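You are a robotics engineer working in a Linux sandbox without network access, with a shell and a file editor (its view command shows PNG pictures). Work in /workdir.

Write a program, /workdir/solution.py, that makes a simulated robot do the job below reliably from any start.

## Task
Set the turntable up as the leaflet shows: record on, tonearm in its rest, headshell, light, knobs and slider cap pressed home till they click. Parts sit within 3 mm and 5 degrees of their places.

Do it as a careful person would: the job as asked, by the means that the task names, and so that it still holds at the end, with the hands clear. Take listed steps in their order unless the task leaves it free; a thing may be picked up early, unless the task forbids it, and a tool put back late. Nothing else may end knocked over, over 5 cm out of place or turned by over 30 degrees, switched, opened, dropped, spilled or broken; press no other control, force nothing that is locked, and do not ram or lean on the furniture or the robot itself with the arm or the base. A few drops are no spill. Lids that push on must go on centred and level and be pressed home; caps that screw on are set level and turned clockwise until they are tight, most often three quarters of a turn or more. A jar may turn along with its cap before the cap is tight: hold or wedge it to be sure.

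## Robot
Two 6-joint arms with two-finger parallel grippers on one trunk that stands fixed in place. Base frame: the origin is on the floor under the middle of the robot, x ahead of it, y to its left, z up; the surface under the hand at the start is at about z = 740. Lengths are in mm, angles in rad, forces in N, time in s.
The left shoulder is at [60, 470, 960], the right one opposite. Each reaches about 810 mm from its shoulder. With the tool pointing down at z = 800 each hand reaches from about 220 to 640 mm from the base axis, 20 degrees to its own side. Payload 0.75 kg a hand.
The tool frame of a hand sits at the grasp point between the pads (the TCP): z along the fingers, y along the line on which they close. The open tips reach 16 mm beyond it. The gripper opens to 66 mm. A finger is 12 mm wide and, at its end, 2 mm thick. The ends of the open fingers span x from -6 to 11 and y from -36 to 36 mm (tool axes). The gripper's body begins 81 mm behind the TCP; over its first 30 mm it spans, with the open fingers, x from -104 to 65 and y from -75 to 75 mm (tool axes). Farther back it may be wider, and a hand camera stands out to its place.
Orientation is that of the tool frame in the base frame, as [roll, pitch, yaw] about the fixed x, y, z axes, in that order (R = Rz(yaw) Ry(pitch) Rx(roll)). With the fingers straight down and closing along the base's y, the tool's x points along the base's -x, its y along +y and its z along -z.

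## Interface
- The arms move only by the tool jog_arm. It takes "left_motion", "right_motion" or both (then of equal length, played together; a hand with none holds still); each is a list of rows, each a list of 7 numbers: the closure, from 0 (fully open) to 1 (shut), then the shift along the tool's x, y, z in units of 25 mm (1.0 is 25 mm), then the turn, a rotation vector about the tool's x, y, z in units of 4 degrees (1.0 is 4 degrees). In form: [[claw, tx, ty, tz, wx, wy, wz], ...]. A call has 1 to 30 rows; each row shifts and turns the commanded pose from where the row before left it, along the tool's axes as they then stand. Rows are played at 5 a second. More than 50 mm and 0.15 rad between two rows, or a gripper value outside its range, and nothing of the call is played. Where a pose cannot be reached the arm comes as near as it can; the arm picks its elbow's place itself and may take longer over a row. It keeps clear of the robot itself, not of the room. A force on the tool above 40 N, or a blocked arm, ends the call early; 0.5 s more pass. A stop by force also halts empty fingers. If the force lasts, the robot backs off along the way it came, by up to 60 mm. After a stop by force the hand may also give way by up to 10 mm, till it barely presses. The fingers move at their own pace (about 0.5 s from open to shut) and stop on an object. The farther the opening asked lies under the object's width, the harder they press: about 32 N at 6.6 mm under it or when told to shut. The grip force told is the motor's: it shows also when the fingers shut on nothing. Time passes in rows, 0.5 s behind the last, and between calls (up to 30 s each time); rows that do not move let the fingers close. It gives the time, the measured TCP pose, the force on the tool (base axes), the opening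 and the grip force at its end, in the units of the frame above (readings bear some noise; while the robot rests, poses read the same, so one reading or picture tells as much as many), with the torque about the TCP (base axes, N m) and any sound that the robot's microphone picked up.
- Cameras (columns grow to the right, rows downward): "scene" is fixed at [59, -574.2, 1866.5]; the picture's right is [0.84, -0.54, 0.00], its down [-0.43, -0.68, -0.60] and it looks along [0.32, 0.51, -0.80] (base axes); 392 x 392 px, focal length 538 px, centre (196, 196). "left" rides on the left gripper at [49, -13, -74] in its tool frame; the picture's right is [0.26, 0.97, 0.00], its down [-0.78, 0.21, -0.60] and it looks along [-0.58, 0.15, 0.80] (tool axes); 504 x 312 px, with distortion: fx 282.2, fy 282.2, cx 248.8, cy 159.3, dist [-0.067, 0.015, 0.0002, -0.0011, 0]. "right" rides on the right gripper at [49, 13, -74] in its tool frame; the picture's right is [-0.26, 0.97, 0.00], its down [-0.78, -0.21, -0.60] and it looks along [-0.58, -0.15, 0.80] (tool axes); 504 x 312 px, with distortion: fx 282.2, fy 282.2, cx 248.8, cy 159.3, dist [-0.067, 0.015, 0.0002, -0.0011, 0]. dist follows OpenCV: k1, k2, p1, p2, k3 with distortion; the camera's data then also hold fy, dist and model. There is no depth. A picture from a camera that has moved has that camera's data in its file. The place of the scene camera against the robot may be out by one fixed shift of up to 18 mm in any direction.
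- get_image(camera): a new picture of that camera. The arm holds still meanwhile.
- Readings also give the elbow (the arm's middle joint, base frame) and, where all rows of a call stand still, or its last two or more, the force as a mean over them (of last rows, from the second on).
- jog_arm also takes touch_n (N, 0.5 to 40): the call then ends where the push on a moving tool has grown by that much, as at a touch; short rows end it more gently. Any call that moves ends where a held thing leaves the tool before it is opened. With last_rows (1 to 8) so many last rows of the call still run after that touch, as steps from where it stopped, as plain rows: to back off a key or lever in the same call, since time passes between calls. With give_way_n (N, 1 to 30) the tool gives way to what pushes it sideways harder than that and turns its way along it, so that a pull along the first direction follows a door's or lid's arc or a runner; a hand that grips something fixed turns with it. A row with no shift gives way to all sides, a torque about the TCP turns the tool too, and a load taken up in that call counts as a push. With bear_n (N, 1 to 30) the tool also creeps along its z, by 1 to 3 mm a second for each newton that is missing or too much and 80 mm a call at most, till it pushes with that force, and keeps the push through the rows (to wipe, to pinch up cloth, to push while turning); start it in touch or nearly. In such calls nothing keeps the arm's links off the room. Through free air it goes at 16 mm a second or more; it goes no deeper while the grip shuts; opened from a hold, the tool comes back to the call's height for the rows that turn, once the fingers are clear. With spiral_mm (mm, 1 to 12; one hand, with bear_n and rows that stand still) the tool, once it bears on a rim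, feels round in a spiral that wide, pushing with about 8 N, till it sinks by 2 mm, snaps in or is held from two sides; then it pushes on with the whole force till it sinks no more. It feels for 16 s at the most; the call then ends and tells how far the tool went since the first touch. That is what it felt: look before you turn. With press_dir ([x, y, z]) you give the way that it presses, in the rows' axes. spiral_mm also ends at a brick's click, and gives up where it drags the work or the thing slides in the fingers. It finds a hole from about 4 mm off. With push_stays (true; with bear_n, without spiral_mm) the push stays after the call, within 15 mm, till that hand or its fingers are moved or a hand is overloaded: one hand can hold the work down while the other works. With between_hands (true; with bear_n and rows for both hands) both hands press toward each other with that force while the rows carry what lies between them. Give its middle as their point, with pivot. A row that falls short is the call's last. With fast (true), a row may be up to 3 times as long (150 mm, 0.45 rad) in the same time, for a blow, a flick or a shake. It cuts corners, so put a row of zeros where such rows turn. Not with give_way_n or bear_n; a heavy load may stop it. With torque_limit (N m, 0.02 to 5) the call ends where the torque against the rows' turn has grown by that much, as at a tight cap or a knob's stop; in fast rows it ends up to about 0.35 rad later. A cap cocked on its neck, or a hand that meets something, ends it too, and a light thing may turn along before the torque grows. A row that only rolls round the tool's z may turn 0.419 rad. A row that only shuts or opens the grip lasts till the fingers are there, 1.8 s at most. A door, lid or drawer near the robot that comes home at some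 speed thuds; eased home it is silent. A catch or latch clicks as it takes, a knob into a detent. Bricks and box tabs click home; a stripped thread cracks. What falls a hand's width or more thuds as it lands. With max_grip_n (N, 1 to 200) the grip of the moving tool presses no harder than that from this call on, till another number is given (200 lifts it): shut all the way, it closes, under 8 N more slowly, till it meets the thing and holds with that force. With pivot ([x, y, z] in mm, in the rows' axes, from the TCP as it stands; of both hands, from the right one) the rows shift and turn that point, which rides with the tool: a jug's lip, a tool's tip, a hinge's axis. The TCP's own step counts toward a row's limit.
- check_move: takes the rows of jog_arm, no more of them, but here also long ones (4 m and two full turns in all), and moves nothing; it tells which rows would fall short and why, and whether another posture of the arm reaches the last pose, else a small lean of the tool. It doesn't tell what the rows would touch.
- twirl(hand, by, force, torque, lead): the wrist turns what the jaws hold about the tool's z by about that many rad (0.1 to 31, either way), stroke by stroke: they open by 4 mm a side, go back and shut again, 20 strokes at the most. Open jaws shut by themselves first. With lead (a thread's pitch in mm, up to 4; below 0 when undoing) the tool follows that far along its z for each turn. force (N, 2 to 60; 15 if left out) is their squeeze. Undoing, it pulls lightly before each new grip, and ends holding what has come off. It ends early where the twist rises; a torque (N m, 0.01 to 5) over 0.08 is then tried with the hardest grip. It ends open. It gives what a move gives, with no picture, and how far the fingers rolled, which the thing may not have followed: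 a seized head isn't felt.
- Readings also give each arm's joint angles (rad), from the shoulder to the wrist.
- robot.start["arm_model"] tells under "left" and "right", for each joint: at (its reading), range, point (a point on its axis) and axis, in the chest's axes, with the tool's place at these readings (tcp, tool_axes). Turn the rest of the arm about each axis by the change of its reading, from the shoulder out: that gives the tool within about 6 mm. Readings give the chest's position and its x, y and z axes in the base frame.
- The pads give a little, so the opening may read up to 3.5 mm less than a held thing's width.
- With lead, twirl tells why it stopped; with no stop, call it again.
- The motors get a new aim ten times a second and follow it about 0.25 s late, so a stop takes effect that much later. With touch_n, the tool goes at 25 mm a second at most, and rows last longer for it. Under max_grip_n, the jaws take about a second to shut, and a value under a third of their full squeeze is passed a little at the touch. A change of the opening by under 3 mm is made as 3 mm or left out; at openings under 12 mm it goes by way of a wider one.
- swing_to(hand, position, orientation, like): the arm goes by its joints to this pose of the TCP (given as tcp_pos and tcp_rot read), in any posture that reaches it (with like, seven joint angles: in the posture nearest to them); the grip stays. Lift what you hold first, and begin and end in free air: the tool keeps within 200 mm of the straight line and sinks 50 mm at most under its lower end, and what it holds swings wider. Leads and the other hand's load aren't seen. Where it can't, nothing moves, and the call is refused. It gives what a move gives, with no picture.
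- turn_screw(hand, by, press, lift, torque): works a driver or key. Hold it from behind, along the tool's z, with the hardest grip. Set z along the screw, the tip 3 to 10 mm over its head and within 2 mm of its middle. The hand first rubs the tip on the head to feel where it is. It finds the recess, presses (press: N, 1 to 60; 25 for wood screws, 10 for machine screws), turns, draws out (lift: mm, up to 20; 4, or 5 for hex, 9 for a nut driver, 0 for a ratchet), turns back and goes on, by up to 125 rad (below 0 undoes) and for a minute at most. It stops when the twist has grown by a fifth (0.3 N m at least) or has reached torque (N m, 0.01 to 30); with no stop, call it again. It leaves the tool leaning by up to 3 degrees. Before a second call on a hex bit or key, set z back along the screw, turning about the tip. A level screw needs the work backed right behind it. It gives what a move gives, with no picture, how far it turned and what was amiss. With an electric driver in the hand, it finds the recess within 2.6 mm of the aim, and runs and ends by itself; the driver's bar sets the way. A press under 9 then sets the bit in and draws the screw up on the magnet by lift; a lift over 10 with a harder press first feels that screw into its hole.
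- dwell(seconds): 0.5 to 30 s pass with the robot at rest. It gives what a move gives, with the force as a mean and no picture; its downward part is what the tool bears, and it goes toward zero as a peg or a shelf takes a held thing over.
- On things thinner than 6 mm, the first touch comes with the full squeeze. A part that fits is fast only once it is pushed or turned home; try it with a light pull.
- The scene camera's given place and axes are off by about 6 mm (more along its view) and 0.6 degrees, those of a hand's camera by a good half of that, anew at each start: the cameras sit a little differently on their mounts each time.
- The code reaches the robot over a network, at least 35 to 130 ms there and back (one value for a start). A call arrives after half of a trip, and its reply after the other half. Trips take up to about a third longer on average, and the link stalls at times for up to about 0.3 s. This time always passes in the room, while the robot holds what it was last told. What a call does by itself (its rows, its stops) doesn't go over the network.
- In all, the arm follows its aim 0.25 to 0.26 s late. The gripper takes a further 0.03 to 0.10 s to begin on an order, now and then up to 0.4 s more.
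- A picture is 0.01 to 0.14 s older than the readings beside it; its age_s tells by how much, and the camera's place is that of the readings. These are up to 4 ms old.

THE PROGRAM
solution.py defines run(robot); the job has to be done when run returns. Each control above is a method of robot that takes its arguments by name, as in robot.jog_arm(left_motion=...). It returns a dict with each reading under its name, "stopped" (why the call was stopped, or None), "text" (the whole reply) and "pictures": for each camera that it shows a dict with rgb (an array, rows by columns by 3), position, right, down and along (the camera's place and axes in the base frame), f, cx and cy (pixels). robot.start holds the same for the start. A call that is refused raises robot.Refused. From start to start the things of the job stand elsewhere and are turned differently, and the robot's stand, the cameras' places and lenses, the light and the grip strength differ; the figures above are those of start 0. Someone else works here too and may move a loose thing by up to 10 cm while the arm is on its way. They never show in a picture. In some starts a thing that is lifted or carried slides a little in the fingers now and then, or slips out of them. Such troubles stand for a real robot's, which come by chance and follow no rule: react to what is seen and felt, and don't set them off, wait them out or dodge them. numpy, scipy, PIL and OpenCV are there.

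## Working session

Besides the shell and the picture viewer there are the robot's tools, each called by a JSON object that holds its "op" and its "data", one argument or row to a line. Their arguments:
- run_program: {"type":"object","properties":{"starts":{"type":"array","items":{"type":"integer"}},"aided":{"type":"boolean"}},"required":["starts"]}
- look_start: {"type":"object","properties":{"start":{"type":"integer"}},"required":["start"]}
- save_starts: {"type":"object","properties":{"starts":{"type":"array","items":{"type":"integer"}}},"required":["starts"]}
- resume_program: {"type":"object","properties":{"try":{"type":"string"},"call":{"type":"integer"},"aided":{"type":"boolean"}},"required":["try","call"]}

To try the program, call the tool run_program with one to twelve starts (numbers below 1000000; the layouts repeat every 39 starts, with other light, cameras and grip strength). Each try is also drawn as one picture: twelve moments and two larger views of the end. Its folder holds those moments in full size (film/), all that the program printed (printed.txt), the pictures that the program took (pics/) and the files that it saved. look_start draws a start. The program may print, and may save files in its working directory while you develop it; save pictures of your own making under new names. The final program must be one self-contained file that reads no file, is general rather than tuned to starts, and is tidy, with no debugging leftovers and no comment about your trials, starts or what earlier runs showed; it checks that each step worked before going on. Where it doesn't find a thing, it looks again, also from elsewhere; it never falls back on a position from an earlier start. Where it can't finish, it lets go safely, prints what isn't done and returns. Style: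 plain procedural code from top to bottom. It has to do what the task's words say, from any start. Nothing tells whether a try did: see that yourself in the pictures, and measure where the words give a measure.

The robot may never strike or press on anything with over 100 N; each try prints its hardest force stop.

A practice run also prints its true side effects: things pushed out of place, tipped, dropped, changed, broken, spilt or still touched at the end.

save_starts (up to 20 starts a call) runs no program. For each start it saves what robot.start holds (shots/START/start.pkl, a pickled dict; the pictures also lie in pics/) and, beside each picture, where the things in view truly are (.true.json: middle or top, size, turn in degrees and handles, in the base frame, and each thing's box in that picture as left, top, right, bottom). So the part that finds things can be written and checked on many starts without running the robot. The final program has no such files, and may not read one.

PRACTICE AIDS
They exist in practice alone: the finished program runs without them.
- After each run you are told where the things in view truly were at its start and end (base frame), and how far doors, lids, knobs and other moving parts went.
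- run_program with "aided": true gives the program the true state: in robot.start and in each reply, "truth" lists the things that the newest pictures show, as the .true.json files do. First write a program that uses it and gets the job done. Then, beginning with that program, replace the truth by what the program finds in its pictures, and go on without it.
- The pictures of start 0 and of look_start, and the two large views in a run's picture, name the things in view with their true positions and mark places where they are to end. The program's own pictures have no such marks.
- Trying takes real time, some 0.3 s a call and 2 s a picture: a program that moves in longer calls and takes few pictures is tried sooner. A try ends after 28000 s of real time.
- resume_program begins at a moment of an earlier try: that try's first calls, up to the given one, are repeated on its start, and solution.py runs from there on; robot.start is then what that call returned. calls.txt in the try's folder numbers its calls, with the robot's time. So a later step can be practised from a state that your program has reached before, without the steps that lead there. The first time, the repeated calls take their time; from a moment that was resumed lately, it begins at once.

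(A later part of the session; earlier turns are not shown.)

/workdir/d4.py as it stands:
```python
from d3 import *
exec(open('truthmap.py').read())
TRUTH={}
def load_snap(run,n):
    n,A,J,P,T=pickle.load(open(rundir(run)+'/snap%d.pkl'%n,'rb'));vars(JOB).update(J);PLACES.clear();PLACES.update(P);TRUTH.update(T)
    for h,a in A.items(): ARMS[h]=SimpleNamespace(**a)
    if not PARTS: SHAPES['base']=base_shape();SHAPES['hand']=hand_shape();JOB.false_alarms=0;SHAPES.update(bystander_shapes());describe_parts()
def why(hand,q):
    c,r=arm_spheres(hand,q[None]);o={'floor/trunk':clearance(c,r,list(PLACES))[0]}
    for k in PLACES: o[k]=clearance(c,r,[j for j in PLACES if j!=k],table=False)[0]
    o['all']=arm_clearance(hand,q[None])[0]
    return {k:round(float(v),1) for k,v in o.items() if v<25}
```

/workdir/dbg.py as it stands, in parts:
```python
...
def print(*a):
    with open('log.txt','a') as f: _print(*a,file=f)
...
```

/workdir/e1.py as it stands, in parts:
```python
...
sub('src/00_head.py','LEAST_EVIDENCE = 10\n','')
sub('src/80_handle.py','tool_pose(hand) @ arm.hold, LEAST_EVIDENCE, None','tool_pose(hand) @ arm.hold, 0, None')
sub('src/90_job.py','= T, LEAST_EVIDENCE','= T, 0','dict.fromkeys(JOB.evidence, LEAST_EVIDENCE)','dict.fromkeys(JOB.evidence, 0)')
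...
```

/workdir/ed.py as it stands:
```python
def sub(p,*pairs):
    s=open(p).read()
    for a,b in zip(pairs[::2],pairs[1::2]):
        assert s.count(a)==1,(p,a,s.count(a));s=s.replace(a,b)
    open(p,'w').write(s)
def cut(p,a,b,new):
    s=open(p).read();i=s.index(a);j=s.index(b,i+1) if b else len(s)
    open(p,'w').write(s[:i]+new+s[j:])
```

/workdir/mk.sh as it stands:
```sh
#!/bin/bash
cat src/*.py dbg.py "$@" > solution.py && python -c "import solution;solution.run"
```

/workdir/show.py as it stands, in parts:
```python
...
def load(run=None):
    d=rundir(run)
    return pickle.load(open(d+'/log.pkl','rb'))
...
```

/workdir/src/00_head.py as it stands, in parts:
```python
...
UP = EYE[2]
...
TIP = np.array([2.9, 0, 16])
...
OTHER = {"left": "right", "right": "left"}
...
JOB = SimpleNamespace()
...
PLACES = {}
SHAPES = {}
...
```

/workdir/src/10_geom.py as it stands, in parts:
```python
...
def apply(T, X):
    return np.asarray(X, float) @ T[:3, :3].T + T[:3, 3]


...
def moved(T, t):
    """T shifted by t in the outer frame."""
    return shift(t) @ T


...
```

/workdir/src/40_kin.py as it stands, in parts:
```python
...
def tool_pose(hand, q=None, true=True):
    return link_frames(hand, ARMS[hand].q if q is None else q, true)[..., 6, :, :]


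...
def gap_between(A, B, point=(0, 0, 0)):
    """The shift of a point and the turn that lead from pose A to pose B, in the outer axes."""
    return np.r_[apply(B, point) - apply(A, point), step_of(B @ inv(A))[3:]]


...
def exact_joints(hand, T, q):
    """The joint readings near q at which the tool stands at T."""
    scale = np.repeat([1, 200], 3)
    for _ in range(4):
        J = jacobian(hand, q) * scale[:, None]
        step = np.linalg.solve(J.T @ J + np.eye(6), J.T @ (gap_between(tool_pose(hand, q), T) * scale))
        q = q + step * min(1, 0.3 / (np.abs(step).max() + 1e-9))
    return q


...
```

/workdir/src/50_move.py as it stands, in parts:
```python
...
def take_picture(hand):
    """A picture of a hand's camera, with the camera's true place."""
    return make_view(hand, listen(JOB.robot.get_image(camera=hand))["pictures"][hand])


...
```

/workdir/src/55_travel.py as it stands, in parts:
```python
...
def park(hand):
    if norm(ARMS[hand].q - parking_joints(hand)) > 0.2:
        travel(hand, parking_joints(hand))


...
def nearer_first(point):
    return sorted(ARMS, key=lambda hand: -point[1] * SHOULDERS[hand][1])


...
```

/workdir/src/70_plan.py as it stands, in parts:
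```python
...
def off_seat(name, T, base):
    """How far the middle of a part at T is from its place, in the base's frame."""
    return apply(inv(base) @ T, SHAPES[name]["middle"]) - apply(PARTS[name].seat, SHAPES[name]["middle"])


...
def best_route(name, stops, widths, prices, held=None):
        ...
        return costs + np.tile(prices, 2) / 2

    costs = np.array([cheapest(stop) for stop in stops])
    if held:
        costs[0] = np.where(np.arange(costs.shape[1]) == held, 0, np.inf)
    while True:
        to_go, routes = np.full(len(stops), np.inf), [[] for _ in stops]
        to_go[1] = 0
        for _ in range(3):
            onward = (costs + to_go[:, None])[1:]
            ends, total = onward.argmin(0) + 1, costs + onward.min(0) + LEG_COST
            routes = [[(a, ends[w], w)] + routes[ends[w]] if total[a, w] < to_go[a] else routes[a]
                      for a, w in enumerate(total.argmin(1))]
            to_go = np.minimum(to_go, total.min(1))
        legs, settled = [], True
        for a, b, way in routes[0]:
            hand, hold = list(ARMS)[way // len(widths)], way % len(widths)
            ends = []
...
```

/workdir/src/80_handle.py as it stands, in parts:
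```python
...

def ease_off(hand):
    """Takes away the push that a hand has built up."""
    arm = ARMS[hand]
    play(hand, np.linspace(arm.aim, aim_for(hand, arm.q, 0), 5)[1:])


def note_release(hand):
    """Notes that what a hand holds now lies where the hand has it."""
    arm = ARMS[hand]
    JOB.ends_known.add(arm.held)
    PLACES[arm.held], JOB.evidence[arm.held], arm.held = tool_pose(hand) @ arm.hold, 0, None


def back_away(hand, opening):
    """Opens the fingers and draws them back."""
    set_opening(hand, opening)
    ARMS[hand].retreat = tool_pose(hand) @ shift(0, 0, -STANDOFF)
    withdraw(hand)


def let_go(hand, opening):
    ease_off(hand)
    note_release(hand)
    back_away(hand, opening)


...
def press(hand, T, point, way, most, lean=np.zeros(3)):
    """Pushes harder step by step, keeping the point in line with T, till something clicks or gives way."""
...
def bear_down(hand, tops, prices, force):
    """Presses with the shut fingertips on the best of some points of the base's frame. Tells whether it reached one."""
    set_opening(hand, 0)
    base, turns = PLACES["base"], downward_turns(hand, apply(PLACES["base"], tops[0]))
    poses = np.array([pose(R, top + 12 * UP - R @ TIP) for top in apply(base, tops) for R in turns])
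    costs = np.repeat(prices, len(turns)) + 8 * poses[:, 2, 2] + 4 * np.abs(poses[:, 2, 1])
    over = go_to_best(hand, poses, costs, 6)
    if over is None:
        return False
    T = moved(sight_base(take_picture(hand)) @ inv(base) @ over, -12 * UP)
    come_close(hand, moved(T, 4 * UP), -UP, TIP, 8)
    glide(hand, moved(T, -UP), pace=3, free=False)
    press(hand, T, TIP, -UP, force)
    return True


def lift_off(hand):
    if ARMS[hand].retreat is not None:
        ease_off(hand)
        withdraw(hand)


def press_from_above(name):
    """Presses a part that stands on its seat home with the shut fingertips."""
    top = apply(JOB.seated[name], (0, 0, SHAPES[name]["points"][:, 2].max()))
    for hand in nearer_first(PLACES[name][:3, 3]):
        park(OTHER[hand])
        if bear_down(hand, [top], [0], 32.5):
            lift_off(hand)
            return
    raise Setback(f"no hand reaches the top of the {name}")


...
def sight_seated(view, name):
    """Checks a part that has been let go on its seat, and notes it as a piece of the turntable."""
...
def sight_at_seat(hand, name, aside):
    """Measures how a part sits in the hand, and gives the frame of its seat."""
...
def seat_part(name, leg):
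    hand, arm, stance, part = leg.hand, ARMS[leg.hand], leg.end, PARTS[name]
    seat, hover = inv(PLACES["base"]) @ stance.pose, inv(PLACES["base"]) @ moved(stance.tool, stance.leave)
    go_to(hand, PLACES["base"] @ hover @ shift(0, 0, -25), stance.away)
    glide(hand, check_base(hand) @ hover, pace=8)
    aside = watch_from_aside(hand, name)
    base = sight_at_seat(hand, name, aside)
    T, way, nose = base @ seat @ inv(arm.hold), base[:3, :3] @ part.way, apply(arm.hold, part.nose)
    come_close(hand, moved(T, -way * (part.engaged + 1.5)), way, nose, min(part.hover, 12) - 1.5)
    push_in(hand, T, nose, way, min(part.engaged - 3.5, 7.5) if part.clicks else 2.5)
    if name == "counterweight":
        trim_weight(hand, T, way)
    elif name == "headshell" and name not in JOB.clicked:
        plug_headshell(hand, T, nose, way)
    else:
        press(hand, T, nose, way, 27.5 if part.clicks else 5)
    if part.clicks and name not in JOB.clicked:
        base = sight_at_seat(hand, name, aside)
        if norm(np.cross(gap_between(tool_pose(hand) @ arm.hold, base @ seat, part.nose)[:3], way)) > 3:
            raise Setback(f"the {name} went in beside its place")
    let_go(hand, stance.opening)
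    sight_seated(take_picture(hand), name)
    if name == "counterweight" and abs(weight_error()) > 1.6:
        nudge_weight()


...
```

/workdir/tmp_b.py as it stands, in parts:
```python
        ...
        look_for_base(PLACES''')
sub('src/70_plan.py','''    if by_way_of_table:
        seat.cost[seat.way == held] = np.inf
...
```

```bash
cd /workdir && grep -n -B12 -A25 "didn't click" runs/045_start229/log.txt | cut -c1-170 | head -90; echo; grep -h "press n" runs/044_start*/log.txt | awk '{print $5, $7}' | sort -n | uniq -c | sort -k2,2n -k3,3n | awk '{printf "%s/%s ", $2,$3}'
```

```text
414- 804 1387 base v139 support 0.93 count 263 surprise 2.3
415- 805 1387 blue knob v140 support 0.76 count 53 surprise 0.8
416- 805 1387 hold change [0.2 0.3 -0.0 0.2 -1.6 -0.3]
417- 805 1387 base v140 support 0.86 count 257 surprise 4.0
418- 805 1387 blue knob v139 support 0.92 count 26 surprise 1.2
419- 805 1387 aside change [0.8 -0.0 -1.9 0.0 0.6 0.0]
420- 809 1394 base v141 support 0.82 count 337 surprise 2.8
421- 809 1394 blue knob v141 support 0.85 count 71 surprise 0.6
422- 809 1394 result off [0.3 -0.3 0.4] tilt 2.0
423- 816 1404 base v142 support 0.92 count 206 surprise 3.0
424- 819 1409 close miss [-0.4 0.6 -0.3 0.0 0.1 -0.0]
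425- 833 1431 press n 32.5 left -0.2 miss [-0.5 -0.3 0.2 -0.1 0.1 -0.0] force [1.4 -1.0 37.1]
426: 835 1435 SETBACK why Setback("the blue knob didn't click")
427- 835 1435 PLAN blue knob 0.3 R7/7(cam below)
428- 839 1439 blue knob v143 support 0.90 count 130 surprise 1.0
429- 843 1446 settled miss [-0.1 0.4 0.5 -0.2 0.1 0.1]
430- 844 1447 shut width 20.0 wanted 21 miss [0.2 0.6 0.6 0.0 0.3 0.2]
431-     MOVED 844 turntable base [-3. -1.  5.] turn -1 tilt 2
432-     MOVED 844 red knob [-4. -1.  9.] turn 0 tilt 2
433-     MOVED 844 yellow knob [-3. -1.  9.] turn 0 tilt 2
434- 846 1449 blue knob v144 support 0.97 count 127 surprise 0.6
435- 846 1449 hold change [-0.4 0.1 0.0 0.6 1.3 -0.1]
436-     MOVED 846 turntable base [-2. -2. 12.] turn 0 tilt 7
437-     MOVED 846 spindle hub [-2. -1.  7.] turn -1 tilt 7
438-     MOVED 846 platter [-3. -2.  6.] turn 0 tilt 7
439-     MOVED 846 slipmat [-2.  0.  7.] turn -1 tilt 7
440-     MOVED 846 single adapter [-2.  0.  7.] turn 0 tilt 7
441-     MOVED 846 vinyl record [-3.  0.  7.] turn 0 tilt 7
442-     MOVED 846 tonearm [-2.  0. 17.] turn 0 tilt 90
443-     MOVED 846 counterweight [-2.  1. 17.] turn 0 tilt 90
444-     MOVED 846 headshell [-3.  1. 18.] turn 0 tilt 91
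445-     MOVED 846 red knob [-2.  0. 23.] turn 0 tilt 7
446-     MOVED 846 yellow knob [-3.  0. 23.] turn 0 tilt 7
447- 849 1452 base v145 support 0.06 count 286 surprise 0.3
448- 849 1452 base v145 support 0.14 count 246 surprise 1.9
449- 849 1452 SETBACK why Missing('base')
450- 850 1452 blue knob v146 support 0.96 count 122 surprise 1.7
451- 850 1452 hold change [-1.1 0.2 0.3 0.9 5.0 -0.0]

5.0/-5.5 5.0/-3.8 5.0/-1.1 5.0/-1.0 5.0/-0.9 5.0/-0.7 5.0/-0.6 5.0/-0.5 5.0/-0.3 5.0/-0.2 5.0/-0.1 5.0/0.0 5.0/0.1 5.0/0.2 5.0/0.3 5.0/0.4 5.0/0.5 5.0/0.6 5.0/0.7 5.0/1.1 5.0/1.8 5.0/1.9 5.0/2.0 7.5/-0.3 10.0/-1.8 10.0/-0.6 10.0/-0.4 10.0/0.2 10.0/0.8 12.5/-1.3 12.5/-1.2 12.5/-1.0 12.5/-0.8 12.5/-0.5 12.5/-0.4 12.5/-0.3 12.5/0.1 12.5/0.5 12.5/0.6 12.5/0.9 12.5/1.3 15.0/-1.3 15.0/-1.0 15.0/-0.9 15.0/-0.7 15.0/-0.3 15.0/-0.2 15.0/-0.1 15.0/0.0 15.0/0.1 15.0/0.2 15.0/0.9 17.5/-0.8 17.5/-0.4 17.5/-0.1 17.5/0.1 17.5/0.4 17.5/0.5 17.5/0.6 17.5/0.8 17.5/0.9 17.5/1.3 17.5/1.4 17.5/1.5 17.5/2.1 17.5/2.3 17.5/3.2 17.5/3.4 20.0/-0.9 20.0/-0.7 20.0/-0.5 20.0/-0.4 20.0/-0.3 20.0/-0.2 20.0/0.0 20.0/0.1 22.5/-2.5 22.5/-1.1 22.5/-0.6 22.5/-0.5 22.5/-0.4 22.5/-0.3 25.0/-0.5 25.0/-0.1 25.0/0.2 25.0/0.4 27.5/-1.3 27.5/-0.8 
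```

```bash
cd /workdir && sed -n 400,416p runs/045_start229/log.txt | cut -c1-170; echo ----; for f in runs/04[2-5]_start*/log.txt; do awk -v f=$f '/^SNAP/{p=$3" "$4} /result off/{r=$0} /press n/{ if (r!="" && pr==p) print f, p, "|", r, "|", $3,$4,$5,$6,$7 } /result off/{pr=p}' $f; done | cut -c1-200
```

```text
 774 1340 settled miss [0.5 0.8 0.0 -0.0 0.1 -0.1]
 775 1342 shut width 19.6 wanted 21 miss [-0.6 0.2 -0.6 -0.0 0.1 -0.2]
 777 1344 blue knob v135 support 0.80 count 51 surprise 1.6
 777 1344 hold change [-0.4 -0.7 -0.1 0.4 0.8 -0.7]
 781 1349 base v136 support 0.91 count 344 surprise 1.2
 786 1356 base v137 support 0.94 count 305 surprise 0.7
 787 1356 blue knob v138 support 0.98 count 51 surprise 0.8
 787 1356 hold change [-0.2 -0.0 0.1 -0.4 0.8 0.6]
 787 1356 base v138 support 0.91 count 350 surprise 1.1
 787 1356 blue knob v137 support 1.00 count 20 surprise 0.8
 789 1360 close miss [0.7 0.1 0.7 0.4 -0.0 -0.4]
 790 1362 stuck goal 6.8 left 9.4 miss [-1.4 -1.9 -0.0 -0.3 0.3 -0.2]
 792 1370 in left 2.9 miss [-1.1 -1.7 -2.9 -0.2 0.3 -0.1]
 803 1387 press n 27.5 left 0.3 miss [0.9 -0.6 -0.3 0.2 -0.3 -0.1] force [13.9 20.4 19.4]
 804 1387 base v139 support 0.93 count 263 surprise 2.3
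 805 1387 blue knob v140 support 0.76 count 53 surprise 0.8
 805 1387 hold change [0.2 0.3 -0.0 0.2 -1.6 -0.3]
----
runs/042_start127/log.txt hub  |  117  180 result off [14.3 -29.3 -2.6] tilt 3.5 | press n 5.0 left -0.9
runs/043_start214/log.txt blue knob |  506  796 result off [0.0 0.2 1.0] tilt 0.7 | press n 12.5 left 0.1
runs/045_start229/log.txt blue knob |  809 1394 result off [0.3 -0.3 0.4] tilt 2.0 | press n 32.5 left -0.2
```

```bash
cd /workdir && python - <<'E'
import pickle
L=pickle.load(open('runs/045_start229/log.pkl','rb'))[0]
for t,c in L:
    if t=='call' and 786<=c['n']<=808:
        r=c['r'];h=[k for k in c['args'] if 'motion' in k]
        tr={x['name']:x for x in r.get('truth') or []}
        print(c['n'],c['name'],h,r.get('clock'),r.get('heard'),r.get('right_tcp_pos'),r.get('right_ft_force'),tr.get('blue knob',{}).get('centre'))
E
grep -c snap runs/045_start229/log.txt; grep -n snap runs/045_start229/log.txt | cut -c1-150; ls runs/045_start229; grep -n -E "^ *(79[0-9]|80[0-9])" runs/045_start229/calls.txt | cut -c1-200
```

```text
786 get_image [] None None None None [367.0, -108.0, 820.0]
787 get_image [] None None None None [367.0, -108.0, 820.0]
788 jog_arm ['right_motion'] 1358.3 None [338.6, -91.7, 830.4] [0.4, 1.5, 2.7] [365.0, -107.0, 815.0]
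789 jog_arm ['right_motion'] 1359.8 None [337.5, -92.4, 825.6] [-1.3, -0.4, 3.1] [364.0, -108.0, 810.0]
790 jog_arm ['right_motion'] 1361.6 None [339.2, -90.5, 822.2] [-1.4, -2.4, 3.6] [366.0, -106.0, 807.0]
791 jog_arm ['right_motion'] 1368.2 None [339.2, -90.5, 820.5] [2.4, 2.1, 1.4] [366.0, -106.0, 805.0]
792 jog_arm ['right_motion'] 1370.0 None [338.7, -90.4, 815.7] [1.8, 1.0, 4.0] [366.0, -107.0, 800.0]
793 jog_arm ['right_motion'] 1371.6 None [338.6, -90.4, 815.3] [2.8, 2.4, 4.7] [366.0, -107.0, 800.0]
794 jog_arm ['right_motion'] 1373.2 None [338.7, -90.4, 815.0] [7.6, 9.0, 2.2] [366.0, -107.0, 800.0]
795 jog_arm ['right_motion'] 1374.8 None [338.7, -90.4, 814.9] [7.6, 11.0, 3.9] [366.0, -107.0, 800.0]
796 jog_arm ['right_motion'] 1376.4 None [338.5, -90.4, 814.6] [10.3, 13.4, 3.3] [366.0, -107.0, 799.0]
797 jog_arm ['right_motion'] 1378.0 None [338.0, -90.8, 814.2] [10.4, 15.8, 4.9] [365.0, -107.0, 799.0]
798 jog_arm ['right_motion'] 1379.5 None [337.8, -90.9, 814.0] [13.1, 16.3, 5.2] [365.0, -107.0, 799.0]
799 jog_arm ['right_motion'] 1381.1 None [337.5, -91.1, 813.8] [13.8, 18.9, 7.9] [365.0, -107.0, 799.0]
800 jog_arm ['right_motion'] 1382.7 None [337.5, -91.2, 813.6] [13.2, 18.8, 9.6] [365.0, -107.0, 799.0]
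801 jog_arm ['right_motion'] 1384.3 None [337.3, -91.3, 813.5] [13.7, 20.2, 12.9] [365.0, -108.0, 798.0]
802 jog_arm ['right_motion'] 1385.8 None [337.2, -91.4, 813.3] [13.6, 19.7, 14.9] [365.0, -108.0, 798.0]
803 jog_arm ['right_motion'] 1387.4 None [337.0, -91.5, 813.2] [13.4, 20.1, 18.9] [365.0, -108.0, 798.0]
804 get_image [] None None None None [365.0, -108.0, 798.0]
805 get_image [] None None None None [365.0, -108.0, 797.0]
806 jog_arm ['right_motion'] 1390.4 None [337.9, -92.5, 812.7] [-0.3, -0.8, -3.0] [365.0, -108.0, 797.0]
807 jog_arm ['right_motion'] 1391.8 None [337.8, -92.1, 812.6] [-0.6, -1.3, -3.3] [365.0, -108.0, 797.0]
808 jog_arm ['right_motion'] 1394.4 None [315.9, -120.1, 835.4] [3.1, 3.9, -5.9] [365.0, -108.0, 797.0]
3
311:     call 614 jog_arm heard: snap snap
356:     call 696 jog_arm heard: snap snap
376:     call 729 jog_arm heard: snap snap
calls.txt
film
film.png
log.pkl
log.txt
pics
printed.txt
snap150.pkl
snap180.pkl
snap219.pkl
snap355.pkl
snap400.pkl
snap436.pkl
snap517.pkl
snap621.pkl
snap700.pkl
snap733.pkl
snap87.pkl
solution.py
790:790 1361.6 s jog_arm
791:791 1368.2 s jog_arm
792:792 1370.0 s jog_arm
793:793 1371.6 s jog_arm
794:794 1373.2 s jog_arm
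795:795 1374.8 s jog_arm
796:796 1376.4 s jog_arm
797:797 1378.0 s jog_arm
798:798 1379.5 s jog_arm
799:799 1381.1 s jog_arm
800:800 1382.7 s jog_arm
801:801 1384.3 s jog_arm
802:802 1385.8 s jog_arm
803:803 1387.4 s jog_arm
804:804 1387.5 s get_image
805:805 1387.9 s get_image
806:806 1390.4 s jog_arm
807:807 1391.8 s jog_arm
808:808 1394.4 s jog_arm
809:809 1394.4 s get_image
```

```bash
cd /workdir && python - <<'E'
from ed import *
sub('src/80_handle.py','''    """Presses with the shut fingertips on the best of some points of the base's frame. Tells whether it reached one."""
''','''    """Presses with the shut fingertips on the best of some points of the base's frame.

    Gives how far above that point they end, or None if no point is in reach.
    """
''','''    if over is None:
        return False
    T = moved(sight_base''','''    if over is None:
        return None
    T = moved(sight_base''','''    press(hand, T, TIP, -UP, force)
    return True
''','''    press(hand, T, TIP, -UP, force)
    return gap_between(T, tool_pose(hand), TIP)[2]
''','''    """Presses a part that stands on its seat home with the shut fingertips."""
    top = apply(JOB.seated[name], (0, 0, SHAPES[name]["points"][:, 2].max()))
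    for hand in nearer_first(PLACES[name][:3, 3]):
        park(OTHER[hand])
        if bear_down(hand, [top], [0], 32.5):
            lift_off(hand)
            return
''','''    """Presses a part on its seat home with the shut fingertips. If it bears the full push there, it has clicked before."""
    top = apply(JOB.seated[name], (0, 0, SHAPES[name]["points"][:, 2].max()))
    for hand in nearer_first(PLACES[name][:3, 3]):
        park(OTHER[hand])
        height = bear_down(hand, [top], [0], 32.5)
        if height is not None:
            lift_off(hand)
            if abs(height + off_seat(name, JOB.seated[name], np.eye(4))[2]) < 3:
                JOB.clicked.add(name)
            return
''','''    if part.clicks and name not in JOB.clicked:
        base = sight_at_seat(hand, name, aside)
''','''    ease_off(hand)
    if part.clicks and name not in JOB.clicked:
        base = sight_at_seat(hand, name, aside)
''','''    let_go(hand, stance.opening)
    sight_seated(take_picture(hand), name)
''','''    note_release(hand)
    back_away(hand, stance.opening)
    sight_seated(take_picture(hand), name)
''')
sub('src/70_plan.py','''        for _ in range(3):
            onward''','''        for _ in range(4):
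            onward''')
E
cat src/10_geom.py; cat f2.py
```

```text
# ---------------------------------------------------------------- poses

def rot(vector):
    return cv2.Rodrigues(np.asarray(vector, float))[0]


def rx(degrees):
    return rot([np.radians(degrees), 0, 0])


def ry(degrees):
    return rot([0, np.radians(degrees), 0])


def rz(degrees):
    return rot([0, 0, np.radians(degrees)])


def pose(R=EYE, t=(0, 0, 0)):
    T = np.eye(4)
    T[:3, :3], T[:3, 3] = R, t
    return T


def shift(*t):
    return pose(EYE, np.ravel(t))


def inv(T):
    return pose(T[:3, :3].T, -T[:3, :3].T @ T[:3, 3])


def apply(T, X):
    return np.asarray(X, float) @ T[:3, :3].T + T[:3, 3]


def step_pose(v):
    """The pose of a small step: three shifts and a rotation vector."""
    return pose(rot(v[3:6]), v[:3])


def step_of(T):
    return np.r_[T[:3, 3], Rotation.from_matrix(T[:3, :3]).as_rotvec()]


def moved(T, t):
    """T shifted by t in the outer frame."""
    return shift(t) @ T


def between(A, B, share):
    """The pose that lies a share of the way from A to B."""
    return pose(rot(share * step_of(B @ inv(A))[3:]) @ A[:3, :3], A[:3, 3] + share * (B - A)[:3, 3])


def squared_up(R):
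    u, _, v = np.linalg.svd(R)
    return u @ v


def unit(v):
    v = np.asarray(v, float)
    return v / (np.linalg.norm(v, axis=-1, keepdims=True) + 1e-12)


def norm(v):
    return np.linalg.norm(v, axis=-1)


def angle_between(A, B):
    return np.degrees(norm(step_of(inv(A) @ B)[3:]))


def heading(v):
    return np.degrees(np.arctan2(v[1], v[0]))


def wrap(degrees):
    return (degrees + 180) % 360 - 180


def carry_matrix(T):
    """Turns a small step in T's own frame into the same step in the outer frame."""
    R, t = T[:3, :3], T[:3, 3]
    return np.block([[R, np.cross(t, R.T).T], [np.zeros((3, 3)), R]])


from d4 import *
import time,sys
import glob;load_snap('44_216',min(int(f.split('snap')[1][:-4]) for f in glob.glob('runs/044_start216/snap*')));describe_parts()
rng=np.random.default_rng(0)
lean=lambda T:np.degrees(np.arccos(-T[2,2]))
order=list(PARTS)
for name in sys.argv[1:]:
    f=SHAPES[name];JOB.handled.add(name);JOB.part=name
    JOB.seated={k:PARTS[k].seat for k in order[:order.index(name)]};note_base(PLACES['base'])
    for rest in f['falls'][:1 if name=='hub' else 9]:
        o=[];t=time.process_time()
        while len(o)<6:
            at=np.array([rng.uniform(250,560),rng.uniform(-400,400),TABLE]);T=pose(rz(rng.uniform(0,360)),at)@rest
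            if clearance(apply(T,f['points'])[None],12,[name],table=False)[0]<0: continue
            PLACES[name]=T;c,L=plan_legs(name)
            o.append('%.0f '%c+'+'.join('%s%.0f/%.0f'%(l.hand[0].upper(),lean(l.start.tool),lean(l.end.tool)) for l in L))
        print(name,rest[2,:3].round(1),'%.0fs'%((time.process_time()-t)/6),' | '.join(o),flush=True)
```

```bash
cd /workdir && ./mk.sh && cat resume.txt && python f2.py headshell
```

```text
headshell [-0.  0. -1.] 7s 47 R46/50+R40/45+R7/7 | 51 L0/0+L60/35+L40/45+R7/7 | 38 R45/50+R40/45+R7/7 | 38 L45/50+R40/45+R7/7 | 38 L45/50+R40/45+R7/7 | 38 L60/35+L40/45+R7/7
headshell [1.  0.  0.1] 3s 36 R5/5+R40/45+R7/7 | 36 L5/5+R40/45+R7/7 | 36 L5/5+R40/45+R7/7 | 22 R40/45+R7/7 | 22 R40/45+R7/7 | 22 L40/45+R7/7
headshell [-0.8  0.   0.6] 1s 20 L20/30+R7/7 | 20 L50/0+R7/7 | 21 L20/30+R7/7 | 20 L35/15+R7/7 | 20 L35/15+R7/7 | 21 L10/60+R7/7
```

```bash
cd /workdir && cat src/65_find.py src/67_survey.py src/55_travel.py
```

```text
# ---------------------------------------------------------------- finding things wherever they lie

def base_mask(view):
    """The pixels that the base covers where it is noted."""
    mask = np.zeros(view["rgb"].shape[:2], np.uint8)
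    if "base" in PLACES:
        body = SHAPES["base"]["edges"]["mid"][SHAPES["base"]["edges"]["piece"] == 0]
        X = apply(inv(view["T"]) @ PLACES["base"], body)
        pixels = project(view, X[norm(X[:, :2]) < 2 * X[:, 2]]).astype(np.int32)
        if len(pixels):
            cv2.fillConvexPoly(mask, cv2.convexHull(pixels), 255)
    return cv2.dilate(mask, np.ones((7, 7)))


def colour_patches(view):
    """The hulls of each colour's patches, whole and cut off at the base's outline, and the pixels of bare table."""
    hue, depth, level = cv2.split(cv2.cvtColor(view["image"], cv2.COLOR_RGB2HSV))
    table = (np.abs(hue - 45) < 20) & (np.abs(depth - 0.3) < 0.2) & (level > 45)
    if table.sum() > 3000:
        JOB.table_colour = np.median(view["image"][table], 0)
    balanced = cv2.GaussianBlur(view["image"], (0, 0), 0.6) / JOB.table_colour * TABLE_TINT
    hsv = cv2.cvtColor(balanced.astype(np.float32), cv2.COLOR_RGB2HSV)
    hsv[..., 0] = (hsv[..., 0] + 30) % 360 - 30
    patches, table, off_base = {}, cv2.inRange(hsv, *TABLE_PAINT), ~base_mask(view)
    for colour, mask in [(colour, cv2.inRange(hsv, low, high)) for colour, low, high in PAINTS] + [("odd", ~table)]:
        mask = cv2.morphologyEx(mask, cv2.MORPH_OPEN, np.ones((2, 2)))
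        hulls = [cv2.convexHull(contour)[:, 0].astype(np.float32) - 1 for pixels in (mask, mask & off_base)
                 for contour in cv2.findContours(pixels, cv2.RETR_CCOMP, cv2.CHAIN_APPROX_SIMPLE)[0]
                 if cv2.contourArea(contour, True) < -15]
        patches.setdefault(colour, []).extend({hull.tobytes(): hull for hull in hulls}.values())
    return patches, cv2.erode(table, np.ones((7, 7)))


def middle_of(hull):
    m = cv2.moments(hull)
    return np.array([m["m10"], m["m01"]]) / m["m00"]


def on_level(view, pixel, z):
    """Where the sight line of a pixel meets a level plane."""
    line = view["T"][:3, :3] @ rays(view, pixel)[0]
    return view["T"][:3, 3] + line * (z - view["T"][2, 3]) / min(line[2], -0.05)


def find_base(view):
    """Finds the base anew, by the row of coloured rings round its knobs' shafts."""
    patches = colour_patches(view)[0]
    rings = [[on_level(view, middle_of(hull), TABLE + DECK + 6 * (colour + " knob" in JOB.seated))
              for hull in patches[colour]] for colour in KNOB_SPOTS]
    yellow_spot = shift(*KNOB_SPOTS["yellow"], DECK)
    for red, yellow, blue in product(*rings):
        if abs(norm(red - blue) - 100) < 18 and norm(red + blue - 2 * yellow) < 22:
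            row = pose(rz(heading(red - blue) - 90), [*(red + yellow + blue)[:2] / 3, TABLE + DECK])
            spread = carry_matrix(yellow_spot) * [3, 3, 3, 0.03, 0.03, 0.04]
            found = fit_base(view, inv(view["T"]) @ row @ inv(yellow_spot), spread)
            if found["support"] > 0.7 and found["count"] > 100:
                add_stand(view["T"] @ found["T"])
                add_sighting(view, found, len(JOB.stands) - 1)
                return True
    return False


def on_base(X):
    return bool((np.abs(apply(inv(PLACES["base"]), X)[:2]) < (160, 110)).all())


def patch_poses(view, hull, form, rest, handled):
    """The poses in which a shape in that rest would best fill a patch of its colour, with how well they do."""
    points, area, pixel, eye = form["painted"], cv2.contourArea(hull), middle_of(hull), inv(view["T"])
    middle = (points.min(0) + points.max(0)) / 2
    mark = apply(rest, middle)
    floor = TABLE + DECK * (handled and on_base(on_level(view, pixel, TABLE + DECK + mark[2])))
    at = on_level(view, pixel, floor + mark[2])
    share = area / np.pi / (view["f"] * norm(points - middle).max() / apply(eye, at)[2]) ** 2
    if abs(at[0] - 480) > 330 or abs(at[1]) > 600 or not 0.04 < share < 1.7:
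        return []
    rated = []
    for turn in range(0, 360 // form["order"] if abs(rest[2, 2]) > 0.99 else 360, 15):
        T = pose(rz(turn), at) @ shift(-mark) @ rest
        drawn = cv2.convexHull(project(view, apply(eye @ T, points)).astype(np.float32))
        shared = cv2.intersectConvexConvex(drawn, hull)[0]
        rated.append((shared / (area + cv2.contourArea(drawn) - shared), T))
    return sorted(rated, key=lambda rating: -rating[0])[:4]


def guesses(view, patches, name):
    """Poses at which a thing may stand, with how far off they may be in mm and in rad."""
    if name in PLACES:
        yield PLACES[name], 3, 0.06
    for thing, stand, T in STOWAGE:
        if name == thing and stand in PLACES:
            yield PLACES[stand] @ T, 5, 0.04
        if name == stand == "rack" and thing in PLACES and abs(PLACES[thing][2, 2]) < 0.3:
            yield pose(rz(heading(PLACES[thing][:3, 2]) + 90), PLACES[thing][:3, 3]) @ shift(-T[:3, 3]), 5, 0.04
    if name == "leaflet":
        for y in (-100, 0, 100):
            yield pose(rz(-90), PLACES["base"][:3, 3] + (280, y, 0)), 35, 0.12
    form, handled = SHAPES[name], name in JOB.handled
    rests = form["rests"] + form["falls"] if handled else form["rests"][:1]
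    for hull in patches.get(form["paint"], ()):
        rated = [rating for rest in rests for rating in patch_poses(view, hull, form, rest, handled)]
        least = max([0.5] + [share - 0.12 for share, _ in rated])
        yield from ((T, 2 + form["radius"] / 20, 0.15) for share, T in rated if share > least)


def is_near(name, A, B):
    """Whether two poses of a thing are about the same."""
    form = SHAPES[name]
    axes = [2] if form["order"] > 6 else [0, 2]
    return norm(apply(A, form["middle"]) - apply(B, form["middle"])) < 4 and norm((A - B)[:3, axes].T).max() < 0.2


def overlap(name, T, other):
    """Whether a thing at T would stand where another one is noted."""
    if other in (name, "unseen") or any({name, other} == {thing, stand} for thing, stand, _ in STOWAGE):
        return False
    middle = apply(inv(PLACES[other]) @ T, SHAPES[name]["middle"])[None]
    return min(distance_to(s, middle)[0] for s in SHAPES[other]["solids"]) < 4


def take_stock(view, names):
    """Notes the loose things that a picture shows better than they were seen before, and where it shows the table."""
    patches, bare = colour_patches(view)
    for name in names:
        tried = []
        for T, doubt, turn in guesses(view, patches, name) if name not in JOB.seated and not holder(name) else ():
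            rivals = [other for other in PLACES if overlap(name, T, other)]
            if any(other not in JOB.evidence for other in rivals) or any(is_near(name, T, other) for other in tried):
                continue
            found = measure_lying(view, name, T, doubt, turn, int(150 * doubt), rivals)
            tried += [found.T if found.good else T]
            to_beat = [JOB.evidence.get(other, 0) for other in [name, *rivals]]
            least = np.clip(SHAPES[name]["radius"] / 3, 10, 22)
            if found.support > LEAST_SUPPORT.get(name, 0.7) and found.evidence > max(least, *to_beat):
                for other in rivals:
                    forget(other)
                PLACES[name], JOB.evidence[name] = found.T, found.evidence
                JOB.ends_known.discard(name)
    grid = np.array(list(product(range(100, 900, 10), range(-600, 600, 10), [TABLE])))
    pixels = project(view, apply(inv(view["T"]), grid))
    JOB.bare_table = np.vstack([JOB.bare_table, grid[in_picture(view, pixels) & (pick_pixels(bare, pixels) > 250), :2]])


def forget(name):
    JOB.ends_known.discard(name)
    if name in PLACES:
        JOB.last_seen[name] = PLACES[name]
    for notes in (PLACES, JOB.evidence, JOB.seated):
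        notes.pop(name, None)


def views_of(spots, distance=400, line=-UP, height=0):
    """Pictures of spots on the table from well above, each taken by the nearer of the empty hands."""
    for x, y in spots:
        for hand in nearer_first((x, y)):
            if not ARMS[hand].held and watch(hand, np.array([x, y, TABLE + height]), distance, line):
                yield take_picture(hand)
                break


def search_spots(near):
    """Spots from which the whole table is seen, beginning with those nearest to a point."""
    return sorted(SURVEY, key=lambda spot: norm(spot - near[:2]))


def tell_ends_apart(name):
    """Looks closely at a part's ends, to tell its top from its foot."""
    middle = apply(PLACES[name], SHAPES[name]["middle"])
    poses, votes = [PLACES[name], PLACES[name] @ end_for_end(SHAPES[name])], np.zeros(2)
    for side in (1, -1):
        for view in views_of([middle[:2]], 200, side * poses[0][:3, 2] * [1, 1, 0] - UP):
            votes += [measure_lying(view, name, T, 3, 0.08).evidence for T in poses]
    trace("ends", votes=votes)
    PLACES[name] = poses[votes.argmax()]
    if votes.max() < 20:
        raise Missing(name)
    JOB.ends_known.add(name)


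def look_for_base(near):
    for distance in (400, 340):
        if any(find_base(view) for view in views_of([near[:2], *search_spots(near)], distance)):
            return
    raise Setback("the base isn't to be seen")


def look_for(name):
    """Looks for a thing from several sides, first where it is likely to be and then all over the table."""
    kin = [other for *pair, _ in STOWAGE if name in pair for other in pair if other in PLACES]
    near = JOB.last_seen.get(name, PLACES[(*kin, "base")[0]])[:3, 3]
    for spots, (distance, line) in product(([near[:2]], search_spots(near)), OUTLOOKS):
        for view in views_of(spots, distance, line):
            sight_base(view)
            take_stock(view, THINGS)
            if name in PLACES:
                return
    JOB.handled.add(name)
    raise Setback(f"the {name} isn't to be seen")


def tour(hand):
    """Pictures of the base from several sides and in several postures, which teach how the arm truly stands."""
    park(OTHER[hand])
    nudges = list(product(range(-30, 31, 15), (-10, 0, 10, 20), (-20, 0, 20)))
    for spot, distance, side, tilt, spin in TOUR:
        target = apply(PLACES["base"], (*spot, DECK))
        azimuth = heading(target - SHOULDERS[hand]) + side
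        turns = [tool_turn(azimuth + a, tilt + b, spin + c) for a, b, c in nudges]
        if go_to_view(hand, target, distance, turns, np.abs(nudges) @ [1, 2, 1] / 15):
            view = take_picture(hand)
            try:
                sight_base(view)
            except Missing:
                if not find_base(view):
                    look_for_base(target)
            yield view


def get_bearings():
    """Finds the base, calibrates both arms on it and notes what lies on the table."""
    PLACES["unseen"] = shift(0, 0, TABLE)
    for hand in ARMS:
        sight_fingers(make_view(hand, JOB.robot.start["pictures"][hand]))
    look_for_base(np.array([500, -60]))
    views = [*tour("right"), *tour("left")]
    for view in views:
        view["T"] = tool_pose(view["hand"], view["q"]) @ camera_pose(view["hand"])
    survey = list(views_of(SURVEY))
    for view in survey:
        take_stock(view, THINGS)
    for view in survey + views:
        take_stock(view, [name for name in THINGS if name not in PLACES or name in ("rack", "leaflet")])
    for name in THINGS:
        if name not in PLACES:
            trace("look again", name=name)
            with suppress(Setback):
                look_for(name)
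    del PLACES["unseen"]


# ---------------------------------------------------------------- keeping clear of things

def clearance(centres, radii, skip=(), table=True):
    """For each set of spheres, the least gap to the table, the robot's trunk and the things on the table."""
    x, y, z = np.moveaxis(centres, -1, 0)
    trunk = np.minimum(np.hypot(np.maximum(x - TRUNK_FRONT, 0), np.maximum(np.abs(y) - 350, 0)),
                       np.hypot(np.maximum(x - STAND_FRONT, 0), np.maximum(z - STAND_TOP, 0)))
    gaps = np.minimum(z - TABLE * table - radii, 5 * (trunk - radii))
    radii = np.broadcast_to(radii, gaps.shape)
    for name, T in PLACES.items():
        if name not in skip:
            form, local = SHAPES[name], apply(inv(T), centres)
            near = norm(local - form["middle"]) - radii < form["radius"] + 30
            local, sizes, least = local[near], radii[near], gaps[near]
            for s in form["solids"] if len(local) else ():
                close = norm(local - s["middle"]) - sizes < s["radius"] + 30
                least[close] = np.minimum(least[close], distance_to(s, local[close]) - sizes[close])
            gaps[near] = least
    return np.minimum(gaps.min(-1), 30)


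def hand_clearance(hand, poses, width, skip=()):
    spheres = hand_spheres(hand, width)
    return clearance(spheres[:, :3] @ np.swapaxes(poses[:, :3, :3], 1, 2) + poses[:, None, :3, 3], spheres[:, 3], skip)


def forearm_centres(frames):
    return frames[:, 2, None, :3, 3] + frames[:, 2, None, :3, 2] * np.arange(0, 300, 50)[:, None]


def arm_spheres(hand, q):
    """The centres and radii of spheres round the forearm, the hand and what it holds."""
    arm, frames = ARMS[hand], link_frames(hand, q)
    spheres = hand_spheres(hand, arm.width)
    if arm.held:
        points = SHAPES[arm.held]["points"]
        points = points[np.unique(np.round(points / 12), axis=0, return_index=True)[1]]
        spheres = np.vstack([spheres, np.c_[apply(arm.hold, points), np.zeros(len(points))]])
    centres = spheres[:, :3] @ np.swapaxes(frames[:, 6, :3, :3], 1, 2) + frames[:, 6, None, :3, 3]
    return np.concatenate([centres, forearm_centres(frames)], 1), np.r_[spheres[:, 3], np.full(6, FOREARM_RADIUS)]


def arm_clearance(hand, q):
    """The least gap round an arm for each set of joint readings, the other arm included."""
    centres, radii = arm_spheres(hand, q)
    others, sizes = arm_spheres(OTHER[hand], ARMS[OTHER[hand]].q[None])
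    others, sizes = others[0, sizes > 15], sizes[sizes > 15]
    apart = (norm(centres[:, ::3, None] - others) - radii[::3, None] - sizes).min((1, 2)) - 15
    return np.minimum(clearance(centres, radii), apart)


def swing_is_clear(hand, a, b, ends):
    """Whether a swing keeps its distance. Near the given ends (place, gap) of the way it may pass closer."""
    path = np.linspace(a, b, int(np.abs(b - a).max() / 0.04) + 3)
    at = tool_pose(hand, path)[:, :3, 3]
    wanted = np.min([np.full(len(at), 22.0)] + [gap - 2 + 0.25 * norm(at - place) for place, gap in ends], 0)
    return all((arm_clearance(hand, path[k::4]) > wanted[k::4]).all() for k in (2, 0, 1, 3) if k < len(path))


def raised(hand, q):
    """Postures above the given one, the lowest first."""
    T = tool_pose(hand, q)
    for size in (0.12, 0.25, 0.45, 0.7):
        yield from (q + size * np.array([0, -1, elbow, 0, 0, 0]) for elbow in (0.5, 0, 1))
        yield from (exact_joints(hand, moved(T, size * np.array([ahead, 0, 400])), q) for ahead in (0, 200))


def find_way(hand, goal):
    """Joint readings to swing through on the way to the goal, or None."""
    start = ARMS[hand].q
    pair = np.array([start, goal])
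    ends = list(zip(tool_pose(hand, pair)[:, :3, 3], arm_clearance(hand, pair)))
    known = {}

    def is_usable(q):
        return q is goal or q is start or joint_room(hand, q) > 0.03 and q[2] > ELBOW_CROOK + LEAST_BEND + 0.05

    def is_clear(a, b):
        key = a.tobytes(), b.tobytes()
        if key not in known:
            known[key] = is_usable(a) and is_usable(b) and swing_is_clear(hand, a, b, ends)
        return known[key]

    if is_clear(start, goal):
        return [goal]
    firsts, middles, lasts = (list(raised(hand, q)) for q in (start, pair.mean(0), goal))
    ways = [[q] for trio in zip(middles, lasts, firsts) for q in trio]
    firsts = list(islice((q for q in firsts[::-1] if is_clear(start, q)), 6))[::-1] + [start]
    lasts = list(islice((q for q in lasts[::-1] if is_clear(q, goal)), 6))[::-1]
    ways += [list(two) for two in product(firsts, lasts)]
    rng = np.random.default_rng(len(JOB.failed_turns))
    ways += [[firsts[rng.integers(len(firsts))], middles[10] + rng.normal(0, 0.4, 6), lasts[rng.integers(len(lasts))]]
             for _ in range(60 * bool(lasts))]
    for way in ways:
        stops = [start, *way, goal]
        if all(is_clear(a, b) for a, b in zip(stops, stops[1:])):
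            return stops[1:]
    return None


def parking_joints(hand):
    """A posture high up and to the side, with the hand turned about as it is now."""
    q = ARMS[hand].q
    return np.array([-0.1, -0.55, 1.75, 0, 1.45, np.clip(q[5], -2.6, 2.6)])


def travel(hand, goal):
    """Takes an arm to the joint readings, round the things on the table. The other arm makes room if it has to."""
    way = find_way(hand, goal)
    other = OTHER[hand]
    if way is None and ARMS[other].retreat is None and norm(ARMS[other].q - parking_joints(other)) > 0.2:
        for q in find_way(other, parking_joints(other)) or []:
            swing(other, q)
        way = find_way(hand, goal)
    if way is None:
        raise Setback("no clear way for the arm")
    for q in way:
        swing(hand, q)


def go_to(hand, T, like):
    travel(hand, exact_joints(hand, T, like))
    play(hand, [], rest=3)


def park(hand):
    if norm(ARMS[hand].q - parking_joints(hand)) > 0.2:
        travel(hand, parking_joints(hand))


def tool_turn(azimuth, tilt, spin):
    """A tool that leans from straight down toward the azimuth. With no spin its camera is on the near side."""
    return rz(azimuth) @ ry(180 - tilt) @ rz(spin)


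def go_to_best(hand, poses, costs, gap):
    """Takes the tool to the cheapest pose that is in reach and has the gap round it. Gives that pose, or None."""
    q = np.vstack([rough_joints(hand, poses, side) for side in (1, -1)])
    costs = np.tile(costs, 2) + 0.15 * np.abs(q - ARMS[hand].q).sum(1) + 0.3 * np.abs(q[:, 3])
    order = np.argsort(costs)
    order = order[joint_room(hand, q[order]) > 0.1][:400]
    free = (k for k in order if arm_clearance(hand, q[k][None])[0] > gap)
    for k in islice(free, 8):
        with suppress(Setback):
            go_to(hand, poses[k % len(poses)], q[k])
            return poses[k % len(poses)]
    return None


def go_to_view(hand, target, distance, turns, costs):
    """Takes the camera to the cheapest free view of the target, with one of the given turns of the tool."""
    spot = apply(camera_pose(hand), distance * VIEW_AIM)
    return go_to_best(hand, np.array([pose(R, target - R @ spot) for R in turns]), costs, 20) is not None


def downward_turns(hand, target):
    """Turns of the tool with which a hand may work at a point."""
    azimuth = heading(target - SHOULDERS[hand])
    return np.array([tool_turn(azimuth + a, tilt, spin)
                     for a, tilt, spin in product(range(-40, 41, 20), range(0, 61, 10), range(0, 360, 30))])


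def nearer_first(point):
    return sorted(ARMS, key=lambda hand: -point[1] * SHOULDERS[hand][1])


def watch(hand, target, distance, line=-UP):
    """Takes an empty hand's camera to a view of the target that is as nearly along the line as can be."""
    turns = downward_turns(hand, target)
    costs = 4 * norm(turns @ camera_pose(hand)[:3, :3] @ VIEW_AIM - unit(line))
    there = go_to_view(hand, target, distance, turns, costs)
    if there and hand_clearance(hand, tool_pose(hand)[None], FULL_OPENING)[0] > 10:
        set_opening(hand, FULL_OPENING)
    return there
```

```bash
cd /workdir && cat > build.py <<'E'
import ast,glob,sys
src=''.join(open(f).read() for f in sorted(glob.glob('src/*.py')))
lines=src.split('\n');drop=set()
for node in ast.walk(ast.parse(src)):
    if isinstance(node,ast.Expr) and isinstance(node.value,ast.Call) and getattr(node.value.func,'id','')=='trace':
        drop|=set(range(node.lineno-1,node.end_lineno))
out='\n'.join(l for i,l in enumerate(lines) if i not in drop).rstrip()+'\n'
ast.parse(out);assert 'trace' not in out.replace('np.trace','')
open(sys.argv[1],'w').write(out)
for i,l in enumerate(out.split('\n')):
    if len(l)>120: print(i+1,len(l),l)
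print(out.count('\n'),'lines')
E
python build.py /tmp/final.py; python -m pyflakes /tmp/final.py 2>&1 | head; python -m pycodestyle --max-line-length=120 /tmp/final.py 2>&1 | head -5
```

```text
479 121     add_part("headshell", shape(shell, "red", 2, falls=[ry(180), ry(-85), ry(50)]), holds, seat @ shift(0, -100, 19), 10,
1175 123     JOB.sightings.append(dict(hand=view["hand"], q=view["q"], stand=stand, T=found["T"], information=found["information"]))
1217 121     """The base's pose as this picture shows it, or as noted if it shows little of it. The calibration learns from it."""
1250 122         found = max((measure(view, name, T, axes, [0.3, 0.3, 0.3, 0.002, 0.002, 0.1], 100, through) for T in spoke_turns),
1570 124         hold, turn = np.nonzero((tools[..., 2, 2] < 0.1) & (wrist > TABLE + 10) & (seat | (np.abs(tools[..., 2, 1]) < 0.3)))
1578 126             q = np.array([rough_joints(hand, T, side) for T in (tools, tools @ shift(0, 0, -STANDOFF), shift(leave) @ tools)])
1581 128             cost = extra + 2 * np.exp(-np.maximum(room, 0) / 0.12) + 3 * np.exp((0.35 - bend) / 0.3) + 0.25 * np.abs(q[0, :, 3])
1583 164             found.append((h * len(holds) + hold[k], cost[k], tools[k], poses[turn[k]], np.linalg.inv(holds)[hold[k]], q[1, k], q[2, k], np.full(len(k), price > 0)))
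1662 133                 ends.append(SimpleNamespace(**{key: getattr(stop, key)[k] for key in STANCE_KEYS}, leave=stop.leave, seat=stop.seat))
1673 123         holds, widths, prices = np.r_[holds, [inv(ARMS[hand].hold)]], np.r_[widths, ARMS[hand].width + 2], np.r_[prices, 0]
1759 121     """Makes sure that the part is still between the fingers. Gives a picture, and whether it shows how the part sits."""
1860 121     spots = free_spots(arm.held, np.vstack([circle_points(share * SHAPES[arm.held]["radius"], 0) for share in (0.4, 1)]))
2002 123     """Presses a part on its seat home with the shut fingertips. If it bears the full push there, it has clicked before."""
2370 lines
python3.13: No module named pyflakes
python3.13: No module named pycodestyle
```

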